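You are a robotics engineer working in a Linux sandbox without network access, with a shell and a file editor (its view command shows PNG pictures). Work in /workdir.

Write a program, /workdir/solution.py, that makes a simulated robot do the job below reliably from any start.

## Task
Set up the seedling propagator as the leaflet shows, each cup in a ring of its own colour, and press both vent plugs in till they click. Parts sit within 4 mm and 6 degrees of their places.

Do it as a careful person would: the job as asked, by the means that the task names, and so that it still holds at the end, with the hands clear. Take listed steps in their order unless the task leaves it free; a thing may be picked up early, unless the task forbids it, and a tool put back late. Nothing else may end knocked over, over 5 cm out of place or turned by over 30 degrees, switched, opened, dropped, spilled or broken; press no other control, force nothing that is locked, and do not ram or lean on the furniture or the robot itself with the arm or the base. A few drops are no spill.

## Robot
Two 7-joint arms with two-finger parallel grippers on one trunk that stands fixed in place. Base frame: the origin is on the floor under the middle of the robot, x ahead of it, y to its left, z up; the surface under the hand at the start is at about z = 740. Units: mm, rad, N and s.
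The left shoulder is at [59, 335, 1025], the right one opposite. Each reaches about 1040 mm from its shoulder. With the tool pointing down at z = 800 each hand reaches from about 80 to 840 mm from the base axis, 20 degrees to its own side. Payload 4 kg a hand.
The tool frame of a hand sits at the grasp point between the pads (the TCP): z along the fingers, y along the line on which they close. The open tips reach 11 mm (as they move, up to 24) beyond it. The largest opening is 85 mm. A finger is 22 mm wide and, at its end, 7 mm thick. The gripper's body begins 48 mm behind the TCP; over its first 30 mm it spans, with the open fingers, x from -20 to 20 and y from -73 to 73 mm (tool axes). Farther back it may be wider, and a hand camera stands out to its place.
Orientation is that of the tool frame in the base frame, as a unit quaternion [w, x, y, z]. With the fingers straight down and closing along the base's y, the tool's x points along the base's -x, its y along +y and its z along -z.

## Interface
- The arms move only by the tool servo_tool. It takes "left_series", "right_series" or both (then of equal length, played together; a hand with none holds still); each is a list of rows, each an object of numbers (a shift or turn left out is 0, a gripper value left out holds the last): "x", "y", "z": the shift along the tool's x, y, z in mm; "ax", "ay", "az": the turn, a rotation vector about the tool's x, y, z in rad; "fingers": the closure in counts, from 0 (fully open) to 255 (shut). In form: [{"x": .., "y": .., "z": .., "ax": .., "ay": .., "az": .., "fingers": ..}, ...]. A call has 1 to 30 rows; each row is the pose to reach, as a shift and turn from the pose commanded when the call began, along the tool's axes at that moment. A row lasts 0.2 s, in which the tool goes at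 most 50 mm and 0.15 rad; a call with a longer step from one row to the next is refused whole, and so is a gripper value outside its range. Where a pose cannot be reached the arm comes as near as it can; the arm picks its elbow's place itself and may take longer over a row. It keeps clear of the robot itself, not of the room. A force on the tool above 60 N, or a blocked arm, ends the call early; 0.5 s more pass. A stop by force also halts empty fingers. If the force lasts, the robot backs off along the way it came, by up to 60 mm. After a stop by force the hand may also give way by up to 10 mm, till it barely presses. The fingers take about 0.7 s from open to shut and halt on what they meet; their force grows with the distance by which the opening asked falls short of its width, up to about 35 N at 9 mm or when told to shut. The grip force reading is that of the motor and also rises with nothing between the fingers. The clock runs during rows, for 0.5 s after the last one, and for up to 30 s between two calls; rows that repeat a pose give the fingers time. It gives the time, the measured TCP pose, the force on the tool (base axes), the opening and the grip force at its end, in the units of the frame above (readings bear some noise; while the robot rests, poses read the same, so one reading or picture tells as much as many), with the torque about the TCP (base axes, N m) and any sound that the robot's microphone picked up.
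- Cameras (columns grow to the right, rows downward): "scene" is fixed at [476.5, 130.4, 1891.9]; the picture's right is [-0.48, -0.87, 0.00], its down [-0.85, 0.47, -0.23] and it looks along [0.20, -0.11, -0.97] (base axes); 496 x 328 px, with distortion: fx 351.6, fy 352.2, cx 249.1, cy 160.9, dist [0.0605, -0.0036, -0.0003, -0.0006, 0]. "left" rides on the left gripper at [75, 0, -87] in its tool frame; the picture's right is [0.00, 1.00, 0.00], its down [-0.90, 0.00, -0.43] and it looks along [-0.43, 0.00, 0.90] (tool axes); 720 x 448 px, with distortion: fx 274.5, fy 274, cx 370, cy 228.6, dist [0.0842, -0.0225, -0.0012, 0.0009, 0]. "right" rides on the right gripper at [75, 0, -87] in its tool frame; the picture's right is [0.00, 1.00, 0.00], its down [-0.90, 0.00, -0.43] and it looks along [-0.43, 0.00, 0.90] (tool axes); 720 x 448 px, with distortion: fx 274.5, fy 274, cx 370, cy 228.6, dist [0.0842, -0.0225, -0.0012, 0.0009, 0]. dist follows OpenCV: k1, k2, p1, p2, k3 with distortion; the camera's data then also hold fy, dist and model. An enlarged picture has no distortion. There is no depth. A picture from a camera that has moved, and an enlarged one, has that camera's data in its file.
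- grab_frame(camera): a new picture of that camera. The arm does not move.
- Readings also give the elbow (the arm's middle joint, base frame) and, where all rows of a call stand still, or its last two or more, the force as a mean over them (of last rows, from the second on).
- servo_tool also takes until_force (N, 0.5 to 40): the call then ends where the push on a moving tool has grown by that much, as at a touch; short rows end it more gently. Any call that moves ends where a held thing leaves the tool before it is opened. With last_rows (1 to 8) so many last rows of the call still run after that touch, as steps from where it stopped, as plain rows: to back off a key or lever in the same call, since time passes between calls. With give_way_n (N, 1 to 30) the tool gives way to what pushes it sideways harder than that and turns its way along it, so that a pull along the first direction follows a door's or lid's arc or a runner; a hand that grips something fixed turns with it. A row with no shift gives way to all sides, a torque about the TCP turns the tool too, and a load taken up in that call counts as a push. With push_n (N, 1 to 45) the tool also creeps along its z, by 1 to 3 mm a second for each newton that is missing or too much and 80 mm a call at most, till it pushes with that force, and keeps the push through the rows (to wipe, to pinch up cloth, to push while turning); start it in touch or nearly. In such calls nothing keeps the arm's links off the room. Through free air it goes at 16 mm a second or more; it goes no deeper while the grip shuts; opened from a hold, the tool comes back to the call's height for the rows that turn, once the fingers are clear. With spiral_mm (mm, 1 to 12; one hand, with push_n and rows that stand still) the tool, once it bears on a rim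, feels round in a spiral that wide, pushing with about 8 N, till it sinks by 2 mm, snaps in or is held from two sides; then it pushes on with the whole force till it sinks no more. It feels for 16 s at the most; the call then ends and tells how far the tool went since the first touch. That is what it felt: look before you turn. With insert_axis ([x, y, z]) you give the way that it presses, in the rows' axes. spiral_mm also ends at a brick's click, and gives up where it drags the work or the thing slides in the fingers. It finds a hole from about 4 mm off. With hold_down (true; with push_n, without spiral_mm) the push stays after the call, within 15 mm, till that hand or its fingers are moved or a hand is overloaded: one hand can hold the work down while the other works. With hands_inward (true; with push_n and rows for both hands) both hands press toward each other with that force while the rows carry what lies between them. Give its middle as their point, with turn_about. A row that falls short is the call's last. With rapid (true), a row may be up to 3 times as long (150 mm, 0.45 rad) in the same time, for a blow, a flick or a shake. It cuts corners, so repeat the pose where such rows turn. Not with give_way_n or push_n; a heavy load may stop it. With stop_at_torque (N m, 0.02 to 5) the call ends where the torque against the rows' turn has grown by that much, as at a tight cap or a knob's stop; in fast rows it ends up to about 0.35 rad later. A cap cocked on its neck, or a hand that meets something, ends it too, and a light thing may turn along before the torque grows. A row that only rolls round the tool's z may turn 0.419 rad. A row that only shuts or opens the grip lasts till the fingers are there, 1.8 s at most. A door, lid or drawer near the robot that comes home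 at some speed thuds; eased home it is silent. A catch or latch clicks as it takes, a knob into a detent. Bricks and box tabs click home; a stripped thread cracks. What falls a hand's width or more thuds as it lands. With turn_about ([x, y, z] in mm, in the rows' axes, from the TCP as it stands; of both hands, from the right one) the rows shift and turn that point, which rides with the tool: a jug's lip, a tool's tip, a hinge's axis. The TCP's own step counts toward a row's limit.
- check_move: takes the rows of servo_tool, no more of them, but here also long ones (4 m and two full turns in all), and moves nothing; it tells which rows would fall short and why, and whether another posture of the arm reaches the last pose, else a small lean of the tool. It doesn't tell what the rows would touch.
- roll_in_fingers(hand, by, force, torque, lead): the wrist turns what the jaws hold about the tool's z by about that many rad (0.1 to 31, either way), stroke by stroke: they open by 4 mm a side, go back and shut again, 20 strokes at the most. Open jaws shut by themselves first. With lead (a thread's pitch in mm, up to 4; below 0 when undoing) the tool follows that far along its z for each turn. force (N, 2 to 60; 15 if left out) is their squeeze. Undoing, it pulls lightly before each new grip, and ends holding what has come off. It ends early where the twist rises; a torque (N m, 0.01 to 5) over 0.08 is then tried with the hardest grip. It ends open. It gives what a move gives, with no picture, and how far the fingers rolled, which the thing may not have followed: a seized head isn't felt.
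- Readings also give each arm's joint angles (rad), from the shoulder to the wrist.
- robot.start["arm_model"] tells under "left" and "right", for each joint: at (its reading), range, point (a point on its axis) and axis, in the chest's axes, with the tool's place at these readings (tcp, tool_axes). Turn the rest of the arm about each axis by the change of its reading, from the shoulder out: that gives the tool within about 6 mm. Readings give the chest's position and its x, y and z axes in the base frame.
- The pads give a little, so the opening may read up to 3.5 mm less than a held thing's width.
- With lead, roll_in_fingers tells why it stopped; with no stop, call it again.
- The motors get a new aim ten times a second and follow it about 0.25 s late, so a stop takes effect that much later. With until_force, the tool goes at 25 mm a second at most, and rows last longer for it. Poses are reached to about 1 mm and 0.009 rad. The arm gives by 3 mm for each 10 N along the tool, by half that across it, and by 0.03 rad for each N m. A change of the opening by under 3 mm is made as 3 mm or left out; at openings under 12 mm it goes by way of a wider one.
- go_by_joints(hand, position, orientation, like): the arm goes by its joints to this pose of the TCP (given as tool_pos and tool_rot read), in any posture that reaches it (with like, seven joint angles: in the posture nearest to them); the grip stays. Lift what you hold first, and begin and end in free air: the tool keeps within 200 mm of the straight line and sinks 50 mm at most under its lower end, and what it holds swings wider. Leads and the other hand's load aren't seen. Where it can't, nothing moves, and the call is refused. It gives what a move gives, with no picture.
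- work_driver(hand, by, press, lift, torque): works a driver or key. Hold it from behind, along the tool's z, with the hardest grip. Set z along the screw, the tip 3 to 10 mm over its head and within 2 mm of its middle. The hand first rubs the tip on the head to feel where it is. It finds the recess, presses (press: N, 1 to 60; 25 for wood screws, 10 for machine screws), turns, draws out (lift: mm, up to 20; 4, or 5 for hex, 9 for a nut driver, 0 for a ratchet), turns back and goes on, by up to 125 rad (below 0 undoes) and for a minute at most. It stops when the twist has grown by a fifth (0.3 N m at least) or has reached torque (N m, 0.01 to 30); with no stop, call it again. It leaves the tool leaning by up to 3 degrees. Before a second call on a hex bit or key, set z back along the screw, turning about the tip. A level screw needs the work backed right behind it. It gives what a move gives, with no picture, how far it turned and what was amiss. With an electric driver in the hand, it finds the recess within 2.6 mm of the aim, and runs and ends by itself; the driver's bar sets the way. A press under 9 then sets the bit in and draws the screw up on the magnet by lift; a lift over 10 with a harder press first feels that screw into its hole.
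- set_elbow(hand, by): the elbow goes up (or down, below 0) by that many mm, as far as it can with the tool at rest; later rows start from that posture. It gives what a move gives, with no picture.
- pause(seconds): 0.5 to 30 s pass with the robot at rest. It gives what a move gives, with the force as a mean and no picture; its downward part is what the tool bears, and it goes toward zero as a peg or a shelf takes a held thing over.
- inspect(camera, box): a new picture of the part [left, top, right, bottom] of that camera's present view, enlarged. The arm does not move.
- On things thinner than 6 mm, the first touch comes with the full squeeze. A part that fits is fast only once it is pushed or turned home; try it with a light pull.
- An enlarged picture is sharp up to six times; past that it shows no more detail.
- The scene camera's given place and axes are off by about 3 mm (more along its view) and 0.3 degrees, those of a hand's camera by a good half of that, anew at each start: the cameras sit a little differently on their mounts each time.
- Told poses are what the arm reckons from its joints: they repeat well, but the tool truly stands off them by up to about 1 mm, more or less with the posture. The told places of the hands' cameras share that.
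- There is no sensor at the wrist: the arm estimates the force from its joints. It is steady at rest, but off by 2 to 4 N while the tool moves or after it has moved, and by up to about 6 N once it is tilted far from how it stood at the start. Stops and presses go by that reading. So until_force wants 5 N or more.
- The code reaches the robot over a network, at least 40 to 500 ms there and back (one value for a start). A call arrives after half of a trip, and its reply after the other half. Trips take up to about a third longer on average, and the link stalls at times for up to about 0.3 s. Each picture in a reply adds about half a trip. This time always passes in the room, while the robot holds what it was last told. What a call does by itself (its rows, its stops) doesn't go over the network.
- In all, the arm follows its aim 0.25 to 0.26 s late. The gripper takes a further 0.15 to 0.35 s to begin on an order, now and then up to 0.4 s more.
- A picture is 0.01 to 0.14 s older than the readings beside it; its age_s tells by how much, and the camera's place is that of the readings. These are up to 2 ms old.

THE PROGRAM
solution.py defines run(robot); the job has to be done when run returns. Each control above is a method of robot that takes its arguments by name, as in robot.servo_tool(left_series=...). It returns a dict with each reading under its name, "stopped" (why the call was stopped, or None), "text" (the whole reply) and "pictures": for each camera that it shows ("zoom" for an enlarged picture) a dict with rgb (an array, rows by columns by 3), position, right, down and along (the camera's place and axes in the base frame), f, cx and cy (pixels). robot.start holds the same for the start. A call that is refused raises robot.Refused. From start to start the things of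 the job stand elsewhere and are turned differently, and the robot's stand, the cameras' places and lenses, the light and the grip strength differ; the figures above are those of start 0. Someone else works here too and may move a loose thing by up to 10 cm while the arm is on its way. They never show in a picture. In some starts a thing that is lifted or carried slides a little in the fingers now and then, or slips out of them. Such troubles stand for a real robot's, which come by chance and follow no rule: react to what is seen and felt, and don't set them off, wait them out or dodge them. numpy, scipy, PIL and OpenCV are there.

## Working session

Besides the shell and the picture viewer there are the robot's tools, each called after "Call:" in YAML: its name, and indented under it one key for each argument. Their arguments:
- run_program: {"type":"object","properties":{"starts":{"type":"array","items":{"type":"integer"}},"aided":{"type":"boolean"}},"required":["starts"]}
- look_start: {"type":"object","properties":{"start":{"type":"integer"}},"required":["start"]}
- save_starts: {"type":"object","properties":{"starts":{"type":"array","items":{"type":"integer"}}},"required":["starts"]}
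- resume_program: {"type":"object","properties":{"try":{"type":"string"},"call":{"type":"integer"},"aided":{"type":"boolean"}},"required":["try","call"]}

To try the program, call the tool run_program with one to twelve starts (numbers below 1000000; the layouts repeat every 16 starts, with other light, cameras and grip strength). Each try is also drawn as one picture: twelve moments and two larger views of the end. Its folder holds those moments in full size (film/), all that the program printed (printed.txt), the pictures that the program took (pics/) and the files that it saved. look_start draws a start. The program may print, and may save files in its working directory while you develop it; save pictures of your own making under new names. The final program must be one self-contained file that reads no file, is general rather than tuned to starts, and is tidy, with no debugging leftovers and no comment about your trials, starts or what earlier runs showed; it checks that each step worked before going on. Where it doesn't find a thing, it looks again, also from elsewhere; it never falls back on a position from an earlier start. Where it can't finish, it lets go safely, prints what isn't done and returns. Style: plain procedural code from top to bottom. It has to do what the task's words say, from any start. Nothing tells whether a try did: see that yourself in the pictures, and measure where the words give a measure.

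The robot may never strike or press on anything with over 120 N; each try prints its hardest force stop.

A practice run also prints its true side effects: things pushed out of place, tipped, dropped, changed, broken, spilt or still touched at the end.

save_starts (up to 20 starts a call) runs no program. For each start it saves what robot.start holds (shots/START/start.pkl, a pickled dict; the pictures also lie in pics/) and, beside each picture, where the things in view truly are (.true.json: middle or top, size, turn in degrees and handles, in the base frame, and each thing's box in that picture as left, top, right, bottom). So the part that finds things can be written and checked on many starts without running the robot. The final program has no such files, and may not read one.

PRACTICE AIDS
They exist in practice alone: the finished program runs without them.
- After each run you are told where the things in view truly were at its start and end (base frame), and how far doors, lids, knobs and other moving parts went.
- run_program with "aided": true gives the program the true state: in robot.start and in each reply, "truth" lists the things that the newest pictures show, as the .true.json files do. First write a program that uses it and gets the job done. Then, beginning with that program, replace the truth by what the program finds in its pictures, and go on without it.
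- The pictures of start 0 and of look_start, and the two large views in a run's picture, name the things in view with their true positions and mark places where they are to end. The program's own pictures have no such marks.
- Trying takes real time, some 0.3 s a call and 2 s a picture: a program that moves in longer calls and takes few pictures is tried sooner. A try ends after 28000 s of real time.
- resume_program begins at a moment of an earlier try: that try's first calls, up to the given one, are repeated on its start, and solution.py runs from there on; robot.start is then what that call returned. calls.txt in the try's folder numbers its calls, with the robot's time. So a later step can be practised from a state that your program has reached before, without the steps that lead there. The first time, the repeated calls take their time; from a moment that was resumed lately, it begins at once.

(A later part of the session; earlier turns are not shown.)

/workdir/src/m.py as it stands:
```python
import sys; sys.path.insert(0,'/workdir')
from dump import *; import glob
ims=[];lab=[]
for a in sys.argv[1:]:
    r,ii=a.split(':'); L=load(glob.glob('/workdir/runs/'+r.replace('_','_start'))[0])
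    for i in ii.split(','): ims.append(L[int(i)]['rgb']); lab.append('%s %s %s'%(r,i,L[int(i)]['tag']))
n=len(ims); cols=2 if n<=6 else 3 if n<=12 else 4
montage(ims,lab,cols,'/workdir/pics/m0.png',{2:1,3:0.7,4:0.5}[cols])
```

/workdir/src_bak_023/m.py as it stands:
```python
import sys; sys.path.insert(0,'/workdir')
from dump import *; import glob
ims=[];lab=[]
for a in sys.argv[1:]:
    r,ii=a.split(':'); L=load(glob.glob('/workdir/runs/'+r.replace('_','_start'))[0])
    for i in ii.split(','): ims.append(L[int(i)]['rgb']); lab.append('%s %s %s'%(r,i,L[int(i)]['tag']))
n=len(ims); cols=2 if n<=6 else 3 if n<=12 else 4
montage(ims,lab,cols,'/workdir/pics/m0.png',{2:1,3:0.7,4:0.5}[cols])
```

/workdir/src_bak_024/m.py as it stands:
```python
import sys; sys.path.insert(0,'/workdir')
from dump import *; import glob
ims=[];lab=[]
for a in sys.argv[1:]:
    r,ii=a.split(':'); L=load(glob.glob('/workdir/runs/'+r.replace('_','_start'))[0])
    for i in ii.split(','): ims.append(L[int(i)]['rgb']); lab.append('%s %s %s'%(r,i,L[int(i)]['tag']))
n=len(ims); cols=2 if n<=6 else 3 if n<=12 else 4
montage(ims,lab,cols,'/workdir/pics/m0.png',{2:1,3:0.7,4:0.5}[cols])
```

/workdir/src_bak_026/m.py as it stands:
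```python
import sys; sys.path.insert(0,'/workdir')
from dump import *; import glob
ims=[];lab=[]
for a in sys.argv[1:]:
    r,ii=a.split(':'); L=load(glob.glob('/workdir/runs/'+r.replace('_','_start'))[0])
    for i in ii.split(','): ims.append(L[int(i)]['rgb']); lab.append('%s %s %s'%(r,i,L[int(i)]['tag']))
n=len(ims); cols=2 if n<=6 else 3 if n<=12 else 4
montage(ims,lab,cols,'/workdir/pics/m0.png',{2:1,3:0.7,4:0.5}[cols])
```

```bash
cd /workdir; grep -n -E "^PLAN dome|put_down|FELT4|SLID clear" runs/032_start231/log.txt | tail -14 | cut -c1-250; grep -h "FELT4" runs/02[2-6]*/log.txt runs/032*/log.txt | awk '{print $3}' | sort -n | tr '\n' ' '; echo; grep -h -B1 "FELT10 short [0-9][0-9]\|FELT10 short [3-9]" runs/02[256]*/log.txt runs/032*/log.txt | grep -v "^--" | cut -c1-140 | head -30;  python3 src/m.py 032_127:105 032_297:0,1,2
```

```text
625:  #331 675 put_down/travel/move l [860.9, 330.5, 895.6] F[1.5, 0.6, -1.2] w60.1 el[401, 241, 1255] q[0.3, 1.0, 0.7, 1.1, -0.9, 0.7, 0.5]  
626:  #332 678 put_down/feel_down/feel_down/move l [862.2, 329.5, 876.8] F[2.5, 2.1, -1.4] w60.1 el[407, 240, 1246] q[0.3, 1.0, 0.6, 1.1, -0.9, 0.6, 0.6] stopped in row 7 (left hand): the force on the tool changed by as much as was asked; the command
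627:    FELT4 short 7.3 miss [ 0.9 -0.6] dome true off [ 42. 426.] yaw -1 z 0 tilt 0
628:  #333 679 put_down/let_go/fingers l [861.5, 329.8, 876.1] F[2.1, 1.1, -1.7] w68.4 el[406, 240, 1245] q[0.3, 1.0, 0.6, 1.1, -0.9, 0.7, 0.6]  
629:  #334 680 put_down/let_go/move l [861.8, 330.2, 946.8] F[1.7, 1.2, -0.3] w68.4 el[391, 242, 1269] q[0.3, 0.9, 0.7, 1.0, -0.8, 0.8, 0.5]  
630:PLAN dome [ 866.3  329.4 -270.3    6.3] -> [955.  330.  -90.3   0. ] effort 2.8 left [-0.3 50. ] [-0.3 50. ] 60 1.7s
643:SLID clear dome 696.7 tool frame [-8.2  0.6 20. ] world [ 10.1  -0.8 -19.1] tilt 0 at [965.0, 331.0, 806.0]
644:  #342 697 put_down/travel/move l [945.6, 330.5, 896.3] F[2.6, 0.6, -2.2] w60.1 el[428, 257, 1215] q[0.2, 1.1, 0.6, 1.0, -1.1, 0.4, 0.8]  
645:  #343 697 put_down/feel_down/feel_down/move l [945.9, 330.0, 894.2] F[1.7, 1.4, 0.1] w22.7 el[428, 256, 1214] q[0.2, 1.1, 0.6, 1.0, -1.1, 0.4, 0.8] stopped in row 1 (left hand): the held thing left the tool; the commanded pose is now the measure
646:    FELT4 short 25.2 miss [0.5 0.3] 
647:  #344 699 put_down/let_go/fingers l [945.7, 330.0, 894.1] F[1.2, 0.8, -0.3] w68.0 el[428, 256, 1214] q[0.2, 1.1, 0.6, 1.0, -1.1, 0.4, 0.8]  
648:  #345 701 put_down/let_go/move l [945.4, 330.4, 963.8] F[2.6, 0.0, 0.1] w68.0 el[414, 248, 1238] q[0.2, 1.0, 0.7, 0.9, -1.0, 0.5, 0.6]  
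649:PLAN dome [ 955.9  330.  -270.5   24.2] -> [955.  330.  -90.3   0. ] effort 2.8 left [-0.5 50. ] [-0.3 50. ] 60 1.5s
679:PLAN dome [970. 350. -90.   0.] -> [825. -95. -90.  18.] effort 5.2 left [ 0. 55.] [ 0. 55.] 60 0.0s
-1.0 -0.7 -0.4 -0.0 0.1 0.1 0.2 0.2 0.3 0.3 0.3 0.3 0.3 0.4 0.4 0.4 0.4 0.4 0.4 0.4 0.4 0.4 0.5 0.5 0.5 0.5 0.5 0.5 0.5 0.5 0.5 0.5 0.5 0.5 0.6 0.6 0.6 0.6 0.6 0.6 0.6 0.6 0.6 0.6 0.6 0.6 0.6 0.6 0.6 0.6 0.6 0.6 0.6 0.6 0.6 0.7 0.7 0.7 0.7 0.7 0.7 0.7 0.7 0.7 0.7 0.7 0.7 0.7 0.7 0.7 0.7 0.7 0.7 0.7 0.7 0.7 0.7 0.7 0.7 0.8 0.8 0.8 0.8 0.8 0.8 0.8 0.8 0.8 0.8 0.8 0.8 0.8 0.8 0.8 0.8 0.8 0.8 0.8 0.8 0.8 0.8 0.8 0.8 0.8 0.8 0.8 0.8 0.8 0.9 0.9 0.9 0.9 0.9 0.9 0.9 0.9 0.9 0.9 0.9 0.9 0.9 0.9 0.9 0.9 0.9 0.9 0.9 0.9 0.9 0.9 0.9 0.9 0.9 0.9 0.9 1.0 1.0 1.0 1.0 1.0 1.0 1.0 1.0 1.0 1.0 1.0 1.0 1.0 1.0 1.0 1.0 1.0 1.0 1.0 1.0 1.0 1.0 1.0 1.0 1.0 1.0 1.0 1.0 1.0 1.0 1.0 1.0 1.0 1.0 1.0 1.0 1.1 1.1 1.1 1.1 1.1 1.1 1.1 1.1 1.1 1.1 1.1 1.1 1.1 1.1 1.1 1.1 1.1 1.1 1.1 1.1 1.1 1.1 1.1 1.1 1.2 1.2 1.2 1.2 1.2 1.2 1.2 1.2 1.2 1.2 1.2 1.2 1.2 1.2 1.2 1.2 1.2 1.2 1.2 1.2 1.2 1.2 1.2 1.2 1.2 1.3 1.3 1.3 1.3 1.3 1.3 1.3 1.3 1.3 1.3 1.3 1.3 1.3 1.3 1.4 1.4 1.4 1.4 1.4 1.4 1.4 1.4 1.4 1.4 1.4 1.4 1.5 1.5 1.5 1.5 1.5 1.5 1.5 1.5 1.5 1.5 1.6 1.6 1.6 1.6 1.6 1.6 1.7 1.7 1.7 1.7 1.7 1.7 1.8 1.8 1.8 1.8 1.9 2.0 2.0 2.1 2.1 2.1 2.1 2.1 2.2 2.3 2.4 2.5 2.5 2.6 2.6 2.6 2.8 3.0 3.2 3.2 3.3 3.4 3.5 3.6 3.6 3.6 3.7 3.7 3.8 3.9 3.9 3.9 3.9 3.9 4.0 4.0 4.0 4.0 4.1 4.2 4.2 4.4 4.5 4.6 4.6 4.6 4.7 4.8 4.9 5.0 5.1 5.1 5.2 5.2 5.3 5.3 5.3 5.4 5.4 5.4 5.4 5.5 5.5 5.5 5.5 5.5 5.6 5.6 5.6 5.6 5.7 5.7 5.7 5.7 5.8 5.8 5.8 6.0 6.1 6.1 6.2 6.3 6.3 6.3 6.5 6.5 6.6 6.6 6.6 6.8 6.9 7.0 7.3 7.7 7.8 7.8 7.9 7.9 8.0 8.0 8.3 8.4 8.6 9.0 9.3 9.5 9.8 10.0 10.0 10.1 10.3 10.4 10.6 10.7 10.7 10.7 10.8 10.8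 10.8 10.9 11.0 11.1 11.1 11.1 11.2 11.3 11.4 11.9 12.3 12.9 13.1 13.9 14.1 14.2 15.6 16.7 16.8 16.9 17.0 17.0 17.0 17.1 17.1 17.1 17.8 17.8 18.5 18.6 18.7 25.2 
  #100 240 lower/lower/feel_down/feel_down/move r [771.7, -42.6, 833.5] F[0.7, -1.7, 4.3] w50.0 el[380, -195, 1262] q[0.883, 0.539, -1.157] 
    FELT10 short 5.9 miss [2.  1.1] deck true off [6. 1.] yaw 0 z 41 tilt 15
  #109 234 pick/feel_down/feel_down/move l [929.7, 242.8, 814.3] F[-0.4, 0.2, -0.7] w38.4 el[441, 208, 1155] q[-1.03, 0.611, 0.503] stopped 
    FELT10 short 31.5 miss [-0.  -0.4] 
  #129 290 pick/feel_down/feel_down/move l [930.4, 245.3, 814.9] F[-0.5, -0.3, 0.8] w37.6 el[449, 233, 1153] q[-1.197, 0.691, 0.812] stopped
    FELT10 short 32.1 miss [ 0.7 -0.2] 
  #149 346 pick/feel_down/feel_down/move l [929.4, 238.2, 814.5] F[-0.9, -0.3, 0.2] w38.1 el[439, 197, 1147] q[-1.11, 0.639, 0.515] stopped 
    FELT10 short 31.7 miss [0.3 0. ] 
  #169 403 pick/feel_down/feel_down/move l [930.3, 244.5, 814.5] F[-0.6, -0.2, -0.1] w37.1 el[441, 198, 1148] q[-1.134, 0.641, 0.532] stoppe
    FELT10 short 31.7 miss [0.3 0.7] 
  #189 460 pick/feel_down/feel_down/move l [928.3, 238.0, 814.6] F[0.1, -0.6, 0.7] w38.1 el[439, 195, 1147] q[-1.147, 0.642, 0.543] stopped 
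    FELT10 short 31.8 miss [-0.5  0.1] 
  #205 403 pick/feel_down/feel_down/move r [629.9, 33.9, 803.7] F[-0.3, -1.3, 6.2] w63.6 el[317, -158, 1309] q[0.25, 0.026, -0.304]  
    FELT10 short 3.9 miss [0.4 0.7] 
  #225 454 pick/feel_down/feel_down/move r [631.3, 36.0, 805.4] F[-0.3, -1.0, 3.6] w63.6 el[318, -157, 1309] q[0.145, 0.04, -0.199] stopped 
    FELT10 short 5.6 miss [1.3 0.2] 
  #245 504 pick/feel_down/feel_down/move r [646.0, 35.3, 804.4] F[1.1, -1.5, 6.1] w63.6 el[323, -156, 1303] q[-0.033, 0.049, -0.03]  
    FELT10 short 4.6 miss [1.8 0.2] 
  #265 552 pick/feel_down/feel_down/move r [656.5, 34.5, 803.1] F[-1.0, -1.3, 5.1] w63.6 el[327, -153, 1298] q[-0.185, 0.075, 0.124]  
    FELT10 short 3.3 miss [1.9 0.1] 
  #99 223 pick/feel_down/feel_down/move l [970.9, 231.5, 830.7] F[-2.7, 4.5, 1.3] w37.9 el[439, 175, 1123] q[-0.977, 0.438, 0.175] stopped i
    FELT10 short 49.5 miss [1.1 0. ] 
  #119 281 pick/feel_down/feel_down/move l [972.6, 230.9, 830.7] F[-1.3, 1.5, 2.1] w37.9 el[438, 169, 1116] q[-1.054, 0.466, 0.199] stopped 
    FELT10 short 49.5 miss [ 0.6 -0.9] 
  #139 338 pick/feel_down/feel_down/move l [971.0, 229.1, 822.7] F[-2.3, 1.3, 2.2] w37.9 el[452, 207, 1116] q[-1.129, 0.609, 0.436] stopped 
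    FELT10 short 40.6 miss [-0.5  0.3] 
  #86 207 pick/feel_down/feel_down/move l [613.3, 158.1, 804.2] F[-3.9, 1.3, 0.7] w31.3 el[419, 234, 1220] q[0.3, 1.1, 0.4, 2.2, -2.4, 1.5, 
    FELT10 short 41.4 miss [ 3.1 -0.5] 
  #109 281 pick/feel_down/feel_down/move l [612.7, 157.9, 787.4] F[-3.7, 1.8, -0.7] w30.9 el[371, 604, 1093] q[-0.7, 1.4, -0.9, 2.1, 0.3, -0
    FELT10 short 24.6 miss [-0.  -0.7] 
```

View /workdir/pics/m0.png

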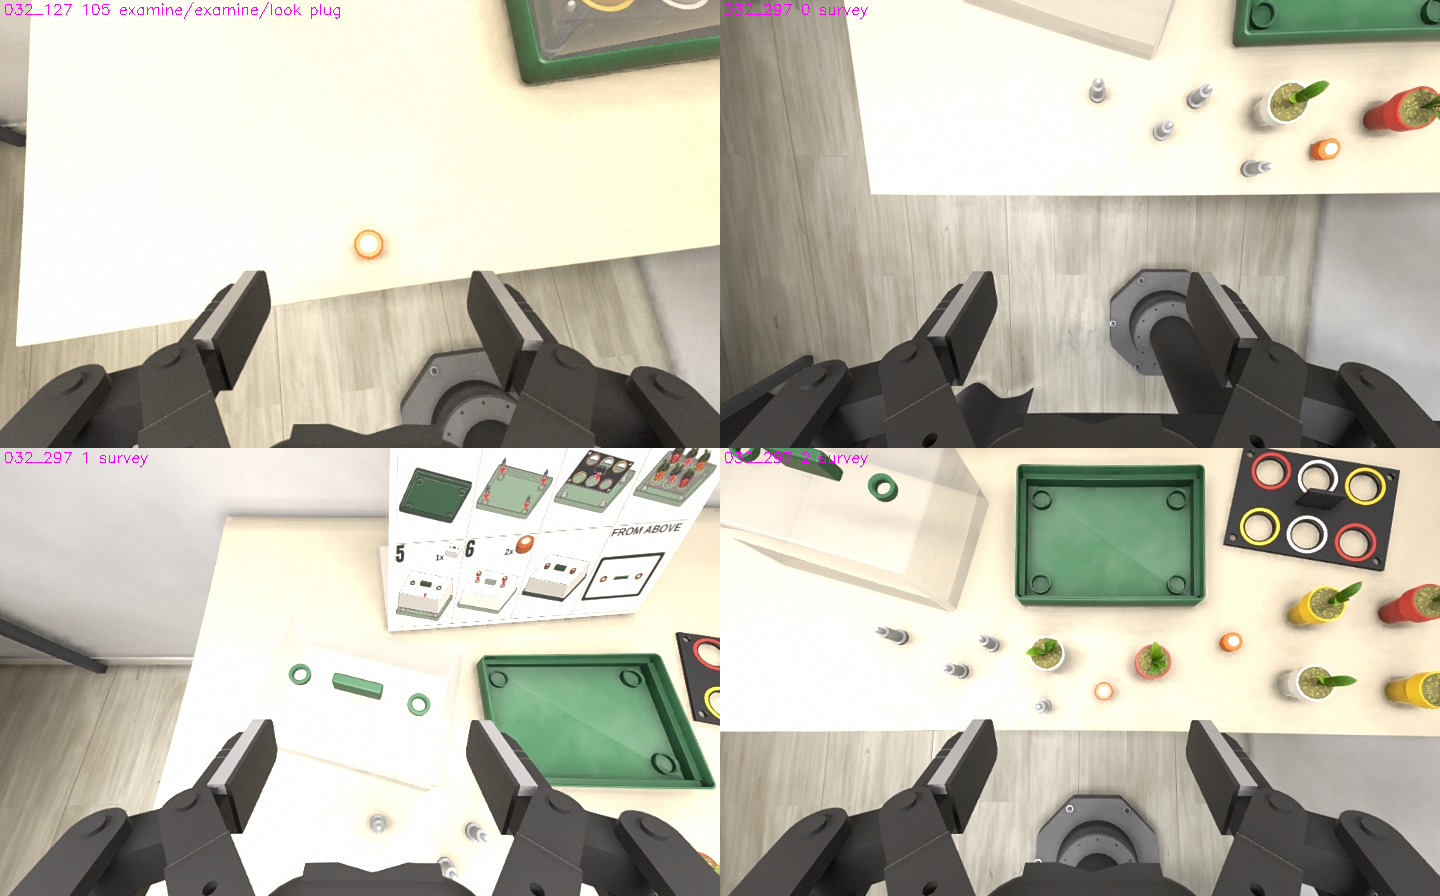

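```bash
cd /workdir; cat build.sh; wc -l src/[a-f]_*.py; cat src/a_head.py src/b_vision.py
```

```text
#!/bin/bash
# usage: build.sh final|dev|survey
cd /workdir; cat src/[a-f]_*.py > final.py
case $1 in
 final) cp final.py solution.py;;
 dev) (cat final.py src/z_dev.py; echo "SURVEY_ONLY = False") > solution.py;;
 survey) (cat final.py src/z_dev.py; echo "SURVEY_ONLY = True") > solution.py;;
esac
python3 -m py_compile solution.py && wc -l final.py; python3 -m pyflakes final.py 2>/dev/null
  165 src/a_head.py
  253 src/b_vision.py
  145 src/c_world.py
  197 src/d_motion.py
  151 src/e_plan.py
  340 src/f_job.py
 1251 total
"""Sets up the seedling propagator: legs, deck, cups, dome and vent plugs, in the leaflet's order.

A pose of a thing is [x, y, yaw in degrees, height of its underside above the table].
That of a fallen part lies under the spot where it is gripped, with the yaw toward its top.
A station of a hand is [x, y, z, az, tilt]: its TCP, the heading of its camera side and its lean from the vertical.
"""
from contextlib import suppress
from functools import lru_cache
from itertools import islice, product

import cv2
import numpy as np
from scipy.spatial.transform import Rotation

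TABLE = 740.0
SIDE = {'left': 1, 'right': -1}
WRIST = 309.5
REACH = 718.0
PLAIN_POSTURE = [0.0, 0.3, 0.0, 1.8, 0.0, 0.4, 0.0]

SOCKETS = [(-99, 62.5), (99, 62.5), (-99, -62.5), (99, -62.5)]
RINGS = [(0, 42), (-66, 42), (66, 42), (0, -42), (-66, -42), (66, -42)]
VENTS = [(-75, 0), (75, 0)]

# The leaflet's steps: for each part its carrier, its places on that, and its height above the base's underside.
STEPS = {'leg': ('base', SOCKETS, 4), 'deck': ('base', [(0, 0)], 38), 'cup': ('deck', RINGS, 9),
         'dome': ('base', [(0, 0)], 18), 'plug': ('dome', VENTS, 125)}
ROUND = ('leg', 'cup', 'plug')
BIG = ('deck', 'dome')
FALLEN = {'fallen leg': 'leg', 'fallen cup': 'cup'}

# Things as upright blocks: middle (u, v), half sizes, rounding, top. The table's block is the wall at its right end.
SHAPES = {
    'table': [(705, 0, 100, 2000, 0, 2000)],
    'leaflet': [(0, v + 100, 210, 100, 0, 1.7 * (v + 20)) for v in range(0, 141, 20)],
    'base': [(0, 0, 130, 95, 0, 4), *[(u, v, 0, 0, 13, 11) for u, v in SOCKETS],
             *[(0, side * (95 - half), 130, half, 0, top) for side in (-1, 1) for half, top in ((1.5, 30), (5, 18))],
             *[(side * (130 - half), 0, half, 95, 0, top) for side in (-1, 1) for half, top in ((1.5, 30), (5, 18))]],
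    'deck': [(0, 0, 110, 75, 0, 4), (0, 0, 25, 3, 0, 32)],
    'dome': [(0, 0, 125, 90, 0, 105), (0, 0, 30, 6, 0, 131)],
    'leg': [(0, 0, 0, 0, 11, 33), (0, 0, 0, 0, 3, 45)],
    'cup': [(0, 0, 0, 0, 22.5, 50), (0, 0, 0, 0, 18, 85)],
    'plug': [(0, 0, 0, 0, 13, 19)],
    'fallen leg': [(0, 0, 24, 11, 0, 28)],
    'fallen cup': [(0, 0, 44, 22.5, 0, 52)],
}

S = {}


class Mishap(Exception):
    """A step didn't work."""


# ---------------------------------------------------------------- geometry

def unit(az):
    return np.array([np.cos(np.radians(az)), np.sin(np.radians(az)), 0.0])


def up(h):
    return np.array([0.0, 0.0, h])


def wrap(angle, period=360.0):
    return (angle + period / 2) % period - period / 2


def apart(a, b):
    return float(np.hypot(a[0] - b[0], a[1] - b[1]))


def place(pose, uv=(0, 0), h=0.0):
    """The points at uv in a thing's own axes, h above its underside."""
    return np.r_[pose[:2], TABLE + pose[3] + h] + np.asarray(uv, float) @ [unit(pose[2]), unit(pose[2] + 90)]


def within(pose, points, half_u, half_v):
    """Whether all the points lie in a rectangle round a pose."""
    uv = (points[..., :2] - pose[:2]) @ np.c_[unit(pose[2]), unit(pose[2] + 90)][:2]
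    return bool((np.abs(uv) <= (half_u, half_v)).all())


def circle(radius, n, centre=(0, 0)):
    a = np.linspace(0, 2 * np.pi, n, endpoint=False)
    return np.c_[np.cos(a), np.sin(a)] * radius + centre


def patch(us, vs):
    return np.array([(u, v) for u in us for v in vs], float)


def frame(half_u, half_v, gap=8.0, corner=0.0):
    """Points along a rectangle's sides."""
    us = np.linspace(corner - half_u, half_u - corner, int(2 * half_u / gap) + 1)
    vs = np.linspace(corner - half_v, half_v - corner, int(2 * half_v / gap) + 1)
    return np.vstack([patch(us, (-half_v, half_v)), patch((-half_u, half_u), vs)])


@lru_cache(maxsize=None)
def underside(kind):
    _, _, half_u, half_v, radius, _ = SHAPES[kind][0]
    return circle(radius, 8) if radius else patch(np.linspace(-half_u, half_u, 11), np.linspace(-half_v, half_v, 9))


def height(kind):
    return SHAPES[kind][-1][5]


def axes(station):
    (ca, ct), (sa, st) = np.cos(np.radians(station[3:])), np.sin(np.radians(station[3:]))
    return np.array([[ca * ct, sa, ca * st], [sa * ct, -ca, sa * st], [st, 0, -ct]])


def holding(pose, az, tilt, middle):
    """The station at which a point of the tool frame is at a pose."""
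    station = np.array([0.0, 0.0, 0.0, az, tilt])
    station[:3] = place(pose) - axes(station) @ middle
    return station


def shifted(station, rise=0.0, back=0.0):
    return station + np.r_[up(rise) - back * unit(station[3]), 0, 0]


def wrist(station):
    return station[:3] - WRIST * axes(station)[:, 2]


def arm(hand, station):
    """The line from the shoulder to the wrist."""
    return wrist(station) - (59, 335 * SIDE[hand], 1025)


def tip(width):
    """How far the fingertips reach beyond the TCP at an opening."""
    return np.sqrt(57.5 ** 2 - (width / 2 - 5.7) ** 2) - 33.0


def finger_points(width):
    """The outline of the finger on the tool's +y side."""
    sections = ((0, 11, 7), (9, 11, 9), (18, 11, 13), (28, 13, 18), (38, 14, 24), (50, 19, 32), (62, 20, 32))
    return np.array([(x, width / 2 + y, tip(width) - back) for back, half, thick in sections
                     for x in (-half, 0, half) for y in np.linspace(0, thick, 2 if thick < 15 else 3)])


@lru_cache(maxsize=None)
def tool_points(width):
    """The outline of fingers, gripper body, wrist and camera in the tool frame."""
    finger = finger_points(width)
    body = [(x, y, z) for z in (-55, -68) for x in (-20, 20) for y in np.linspace(-1, 1, 11) * max(width / 2 + 31, 58)]
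    neck = [(x * (40 if z > -130 else 48), y * (64 if z > -90 else 48), z)
            for z in range(-78, -311, -16) for x, y in circle(1, 20)]
    camera = [(x, y, z) for x in (55, 75, 100) for y in (-22, 0, 22) for z in (-80, -125)]
    return np.vstack([finger, finger * [1, -1, 1], body, neck, camera])


def gaps(points, solid):
    """How far points stay from each of the blocks."""
    c, s = np.cos(np.radians(solid[:, 2])), np.sin(np.radians(solid[:, 2]))
    dx, dy = points[:, :1] - solid[:, 0], points[:, 1:2] - solid[:, 1]
    du = np.maximum(np.abs(dx * c + dy * s) - solid[:, 3], 0)
    dv = np.maximum(np.abs(dy * c - dx * s) - solid[:, 4], 0)
    side = np.maximum(np.sqrt(du * du + dv * dv) - solid[:, 5], 0)
    return np.sqrt((side ** 2 + np.maximum(points[:, 2:] - solid[:, 6], 0) ** 2).min(0))

# ---------------------------------------------------------------- seeing

RED, GREEN, BLUE = np.eye(3)
ANY = np.zeros(3)


def round_edge(radius, top, low, rises, centre=(0, 0)):
    """A circular edge; a radius below 0 is a hole. The colour `rises` grows on leaving the material."""
    out = circle(1, int(np.clip(3 * abs(radius), 12, 48)))
    return [(*(centre + abs(radius) * n), *(np.sign(radius) * n), top, low, *rises) for n in out]


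def straight_edges(half_u, half_v, top, low, rises, gap, corner):
    return [(u, v, np.trunc(u / half_u), np.trunc(v / half_v), top, low, *rises)
            for u, v in frame(half_u, half_v, gap, corner)]


def vent_edges(centre):
    return round_edge(13.5, 110.5, 105, RED, centre) + round_edge(-8.2, 109.5, 105, RED, centre)


# Edges for exact fits: place, outward normal, height of the wall's top and foot, colour step.
EDGES = {kind: np.array(rows, float) for kind, rows in {
    'base': straight_edges(130, 95, 29.5, 0.5, RED, 4, 10),
    'deck': [row for uv in RINGS for row in round_edge(27.7, 6, 4.5, -RED, uv) + round_edge(-23, 6, 4.5, -RED, uv)],
    'dome': vent_edges(VENTS[0]) + vent_edges(VENTS[1]) + straight_edges(30, 6, 130, 105, RED, 2, 3),
    'vent': vent_edges((0, 0)),
    'plug': round_edge(7, 19, 19, -BLUE) + round_edge(13, 16.5, 5, BLUE),
    'cup': round_edge(-20.3, 47.5, 44, -RED) + round_edge(22.5, 47.5, 33, ANY),
    'leg': round_edge(11, 5.5, 0.5, 4 * (GREEN - BLUE)) + round_edge(7.4, 33, 6, ANY) + 3 * round_edge(2.3, 45, 45, -GREEN),
    'socket': round_edge(-10.9, 11, 5, 2 * GREEN) + round_edge(12.9, 11, 6, 4 * RED),
}.items()}


def flanks(profile, share, margin=0.0):
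    """Points on both sides of a lying part's axis, from its radius at places along it."""
    return np.array([(u, side * (share * radius + margin)) for u, radius in profile for side in (-1, 1)])


CUP_PROFILE = [(-37, 15), (-31, 16), (-25, 17), (-19, 18), (-13, 19.5), (-4, 22.5), (2, 22.5)]
LEG_PROFILE = [(-22, 11), (-20, 11), (-12, 7.4), (-5, 7.4), (1, 7.4), (6, 7.4), (15, 2.5), (18, 2.5)]

# Patterns for searching: colour class, whether it is wanted there, height, places.
PATTERNS = {
    'table': [('lit', True, 0, frame(588, 338, 12)), ('lit', False, 0, frame(612, 362, 12))],
    'base': [('green', True, 27, frame(127, 92)), ('green', False, 15, frame(146, 111))],
    'deck': [('dark', True, 4, np.vstack([frame(105, 72.5, 8, 20), patch((-95, -80, -65, -50, 50, 65, 80, 95), (-8, 8))])),
             ('dark', False, 5, np.vstack([circle(25.3, 16, uv) for uv in RINGS]))],
    'dome': [('green', True, 109, np.vstack([circle(11, 12, uv) for uv in VENTS])),
             ('green', True, 126, patch(range(-25, 26, 5), (-2.5, 0, 2.5))),
             ('green', False, 108, np.vstack([circle(r, 12, uv) for uv in VENTS for r in (3, 21)]))],
    'leaflet': [('paper', True, 8, patch(range(-205, 206, 10), (5,))), ('table', True, 0, patch(range(-205, 206, 10), (-10,))),
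                ('green', True, 150, patch([u + du for u in range(-142, 159, 100) for du in (-15, 0, 15)], (88,))),
                ('green', False, 150, patch(range(-100, 101, 100), (88,))), ('green', False, 122, patch(range(-205, 206, 10), (72,)))],
    'cup': [('plant', True, 45, np.vstack([circle(r, 16) for r in (6, 12, 17)])), ('plant', False, 46, circle(25, 32))],
    'plug': [('orange', True, 18, circle(10.3, 16)), ('orange', False, 19, circle(2.5, 4)), ('orange', False, 12, circle(21, 16))],
    'leg': [('metal', True, 4, circle(8.5, 16)), ('metal', True, 25, circle(3.5, 6)),
            ('ground', True, 2, np.vstack([circle(r, 24) for r in (15, 21)]))],
    'fallen cup': [('pot', True, 20, np.vstack([flanks(CUP_PROFILE, share) for share in (0.3, 0.83)])),
                   ('pot', False, 20, np.vstack([flanks(CUP_PROFILE, 1, 4.5), patch((-47, 13), (-12, -4, 4, 12))])),
                   ('plant', True, 28, patch(range(10, 26, 3), (-2.5, 0, 2.5)))],
    'fallen leg': [('metal', True, 9, np.vstack([flanks(LEG_PROFILE, share) for share in (0.2, 0.75)])),
                   ('ground', True, 8, np.vstack([flanks(LEG_PROFILE, 1, 4), patch((-30,), (-7, 0, 7)), [(27, 0)]]))],
}
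CLEAR_MATCH = 0.2
BURNT = 245
CELL = 2.5
GRID_X, GRID_Y = np.arange(400, 1300, CELL), np.arange(-850, 850, CELL)


def ramp(value, zero, one):
    return np.clip((value - zero) / (one - zero), 0, 1)


def pixels(pic, points):
    """Where points of the base frame fall in a picture; those out of its view fall far outside."""
    ray = (points - pic['position']) @ np.c_[pic['right'], pic['down'], pic['along']]
    depth = np.maximum(ray[..., 2], 1.0)
    x, y = ray[..., 0] / depth, ray[..., 1] / depth
    k1, k2, p1, p2, k3 = pic.get('dist', np.zeros(5))
    r2 = np.minimum(x * x + y * y, 2.5)
    gain = 1 + r2 * (k1 + r2 * (k2 + r2 * k3))
    x, y = x * gain + 2 * p1 * x * y + p2 * (r2 + 2 * x * x), y * gain + p1 * (r2 + 2 * y * y) + 2 * p2 * x * y
    uv = np.stack([pic['cx'] + pic['f'] * x, pic['cy'] + pic.get('fy', pic['f']) * y], -1)
    return np.clip(uv, -2000, 3000).astype(np.float32)


def sample(image, uv):
    return cv2.remap(image, uv, None, cv2.INTER_LINEAR)


def log_colours(rgb):
    """Red and blue against green, and brightness, as logarithms."""
    r, g, b = np.log(cv2.GaussianBlur(rgb.astype(np.float32), (0, 0), 0.8) + 6).transpose(2, 0, 1)
    return np.dstack([r - g, b - g, g])


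def table_tint(pics):
    """The commonest pale colour in front of the robot is the table's; it serves as each camera's white balance."""
    points = np.stack(np.meshgrid(np.arange(560, 1000, 4), np.arange(-500, 500, 4), [TABLE]), -1)[:, :, 0]
    seen = np.vstack([sample(log_colours(pic['rgb']), pixels(pic, points)).reshape(-1, 3) for pic in pics])
    seen = seen[(seen[:, 2] > 0) & (seen[:, 0] + seen[:, 2] < np.log(BURNT + 6)) & (seen[:, 0] > -0.15)]
    seen = seen[seen[:, 2] > np.percentile(seen[:, 2], 35), :2]
    tint = np.median(seen, 0)
    for radius in (0.1, 0.06, 0.04, 0.03, 0.03):
        tint = np.median(seen[np.linalg.norm(seen - tint, axis=1) < radius], 0)
    return tint


def restored(rgb, tint):
    """Where green or red is burnt out, takes it to be at least as strong against the next channel as in the table."""
    r, g, b = rgb.astype(np.float32).transpose(2, 0, 1)
    g = np.where(g > BURNT, np.maximum(g, b * np.exp(-tint[1])), g)
    r = np.where(r > BURNT, np.maximum(r, g * np.exp(tint[0])), r)
    return np.dstack([r, g, b]).astype(np.float32)


def hide(pic, points):
    """Leaves what lies behind a solid with these corners out of account."""
    cv2.fillConvexPoly(pic['free'], cv2.convexHull(pixels(pic, points).round().astype(np.int32)), 0)


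def develop(pic, p, R, width, tint):
    """Adds to a hand camera's picture what the fingers leave free, its levelled colours and its colour classes."""
    pic['free'] = np.pad(np.ones(np.subtract(pic['rgb'].shape[:2], 2), np.float32), 1)
    finger = finger_points(width)
    finger = (finger - [0, width / 2, 0]) * [1, 0.7, 1] + [0, width / 2, 0]
    knuckle = np.vstack([finger[finger[:, 2] < tip(width) - 30], [(x, y, -58) for x in (-20, 20) for y in (8, 60)]])
    body = np.array([(x, y, z) for x in (-20, 20) for y in (-60, 60) for z in (-48, -60)])
    for part in (finger[finger[:, 2] > tip(width) - 40], knuckle, body):
        for mirror in ([1, 1, 1], [1, -1, 1]):
            hide(pic, p + part * mirror @ R.T)
    rgb = restored(pic['rgb'], tint)
    a, b, light = (log_colours(rgb) - np.r_[tint, 0].astype(np.float32)).transpose(2, 0, 1)
    plain = ramp(np.hypot(a, b), 0.07, 0.03)
    level = np.percentile(light[(plain > 0.5) | (light > np.percentile(light, 99))], 65)
    light = light - level
    green = ramp(a, -0.08, -0.25) * ramp(b - 0.6 * a, -0.3, -0.1)
    table = plain * ramp(light, -1.0, -0.7)
    grey = ramp(b, 0.015, 0.06) * ramp(abs(a + 0.04), 0.14, 0.08) * ramp(light, -1.1, -0.8)
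    pic.update(
        free=cv2.erode(pic['free'], np.ones((5, 5))), green=green, table=table, ground=np.maximum(table, green),
        paper=np.maximum(grey, rgb[..., 2] > BURNT),
        levelled=cv2.GaussianBlur(rgb, (0, 0), 0.7) / np.exp(level + np.r_[tint[0], 0, tint[1]]).astype(np.float32),
        lit=table * ramp(light, -0.48, -0.29),
        metal=grey * ramp(light, 0.2, 0.08),
        dark=ramp(light, -0.45, -0.8) * ramp(np.hypot(a, b - 0.05), 0.35, 0.2),
        pot=np.maximum(np.maximum(grey, ramp(a, 0.08, 0.2)), ramp(b, -0.45, -0.7) * ramp(a, -0.1, 0.0)),
        plant=ramp(0.6 * np.minimum(a, 0) - b, 0.1, 0.26) * ramp(a, 0.11, 0.05),
        orange=ramp(a, 0.12, 0.3) * ramp(-b - 0.25 * a, 0.0, 0.06))
    return pic


def plan_view(pics, colour, h, xs, ys):
    """A colour class as seen from above on the level at a height: its weighted sum over the pictures, and the weight."""
    points = np.stack(np.meshgrid(xs, ys, [TABLE + h], indexing='ij'), -1)[:, :, 0]
    total, weight = np.zeros((2, len(xs), len(ys)), np.float32)
    for pic in pics:
        uv, ray = pixels(pic, points), points - pic['position']
        steep = ray[..., 2] ** 2 / (ray ** 2).sum(-1)
        w = sample(pic['free'], uv) * steep * (steep > 0.2)
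        total += w * sample(pic[colour], uv)
        weight += w
    return total / np.maximum(weight, 1e-3) * (weight > 0), (weight > 0).astype(np.float32)


def find(pics, kind, level=0.0, near=None, span=30.0, yaws=(0,), most=1):
    """The best matches of a thing's pattern as (score, pose), anywhere or within a span of a place."""
    size = max(np.linalg.norm(layer[3], axis=1).max() for layer in PATTERNS[kind])
    xs, ys = GRID_X, GRID_Y
    if near is not None:
        xs, ys = (c + CELL * np.arange(-int((span + size) / CELL) - 2, int((span + size) / CELL) + 3) for c in near[:2])
    views = [plan_view(pics, colour, level + h, xs, ys) for colour, _, h, _ in PATTERNS[kind]]
    best, best_yaw = np.zeros((2, len(xs), len(ys)), np.float32)
    for yaw in yaws:
        score = np.ones_like(best)
        for (_, wanted, _, places), (share, seen) in zip(PATTERNS[kind], views):
            cells = np.round(places @ np.array([unit(yaw)[:2], unit(yaw + 90)[:2]]) / CELL).astype(int)
            half = np.abs(cells).max()
            kernel = np.zeros((2 * half + 1,) * 2, np.float32)
            np.add.at(kernel, tuple((cells + half).T), 1 / len(cells))
            hits, visible = (cv2.filter2D(m, -1, kernel, borderType=cv2.BORDER_CONSTANT) for m in (share, seen))
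            score *= np.clip((hits if wanted else visible - hits) / np.maximum(visible, 0.6), 0, 1)
        best_yaw[score > best] = yaw
        best = np.maximum(best, score)
    if near is not None:
        best *= np.hypot(xs[:, None] - near[0], ys - near[1]) <= span
    matches = []
    for _ in range(most):
        i, j = np.unravel_index(best.argmax(), best.shape)
        matches.append((float(best[i, j]), np.array([xs[i], ys[j], best_yaw[i, j], level])))
        best *= np.hypot(xs[:, None] - xs[i], ys - ys[j]) > 1.3 * size
    return matches


def edge_match(pic, kind, poses, blur):
    """For each pose, how clearly the picture shows the thing's edges there (0 to 1)."""
    edges = EDGES[kind]
    turn = np.exp(1j * np.radians(poses[:, 2:3]))
    at = poses[:, :1] + 1j * poses[:, 1:2] + turn * (edges[:, 0] + 1j * edges[:, 1])
    out = turn * (edges[:, 2] + 1j * edges[:, 3])
    eye = pic['position']
    wall_seen = ((eye[0] + 1j * eye[1] - at) * out.conj()).real > 0
    z = TABLE + poses[:, 3:] + np.where(wall_seen, edges[:, 5], edges[:, 4])
    gap = max(1.3 * (eye[2] - z.mean()) / pic['f'], blur)
    inner, outer = (pixels(pic, np.dstack([q.real, q.imag, z])) for q in (at - gap * out, at + gap * out))
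    step = sample(pic['levelled'], outer) - sample(pic['levelled'], inner)
    step = np.where(edges[:, 6:].any(1), np.maximum((step * edges[:, 6:]).sum(-1), 0), np.abs(step).mean(-1))
    visible = sample(pic['free'], inner) * sample(pic['free'], outer)
    return (step / (step + 0.15) * visible).sum(1) / max(visible.sum(1).max(), 0.25 * len(edges))


def fit(pic, kind, pose, span=4.0):
    """Refines a pose by the thing's edges; gives the match and the pose. Big things get some play in height, too."""
    size = np.abs(EDGES[kind][:, :2]).max()
    turns = np.degrees(1 / size) if size > 50 else 0.0
    best = pose
    for step, n in ((span / 6, 6), (0.6, 2), (0.4, 1), (0.4, 1), (0.2, 1), (0.2, 1), (0.1, 1), (0.1, 1)):
        k = np.arange(-n, n + 1) * step
        tries = best + np.stack(np.meshgrid(k, k, k[::1 + (n > 2)] * turns if turns else [0.0],
                                            k * 2 if turns and n < 6 else [0.0]), -1).reshape(-1, 4)
        match = edge_match(pic, kind, tries, 0.7 * step) * (1 - 0.001 * (tries[:, 3] - pose[3]) ** 2)
        best = tries[match.argmax()]
    return float(match.max()), best


def share(pics, colour, points):
    """How much of a colour class the pictures show at the points; NaN if these are mostly hidden."""
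    uvs = [pixels(pic, points[None]) for pic in pics]
    seen = sum(sample(pic['free'], uv).sum() for pic, uv in zip(pics, uvs))
    shown = sum((sample(pic[colour], uv) * sample(pic['free'], uv)).sum() for pic, uv in zip(pics, uvs))
    return shown / seen if seen > 0.6 * len(points) else np.nan


def shows(pics, kind, pose):
    """False if the pictures clearly show no such thing at a pose."""
    colour, _, h, places = PATTERNS[kind][0]
    return not share(pics, colour, place(pose, places, h)) < 0.15


def colour_at(pics, pose, radius, h, centre=(0, 0)):
    """The colour of a cup's rim or of a ring; None if it is hidden."""
    uvs = [pixels(pic, place(pose, circle(radius, 24, centre), h)[None]) for pic in pics]
    seen = np.vstack([sample(pic['levelled'], uv)[sample(pic['free'], uv) > 0.5] for pic, uv in zip(pics, uvs)])
    if len(seen) < 4:
        return None
    r, g, b = np.log(seen + 0.03).T
    return 'yellow' if np.median(b - g) < -0.26 else 'red' if np.median(r - g) > 0.04 else 'white'


def own_colour(pics, kind, pose):
    return colour_at(pics, pose, 21.7, 46.5) if kind == 'cup' else None
```

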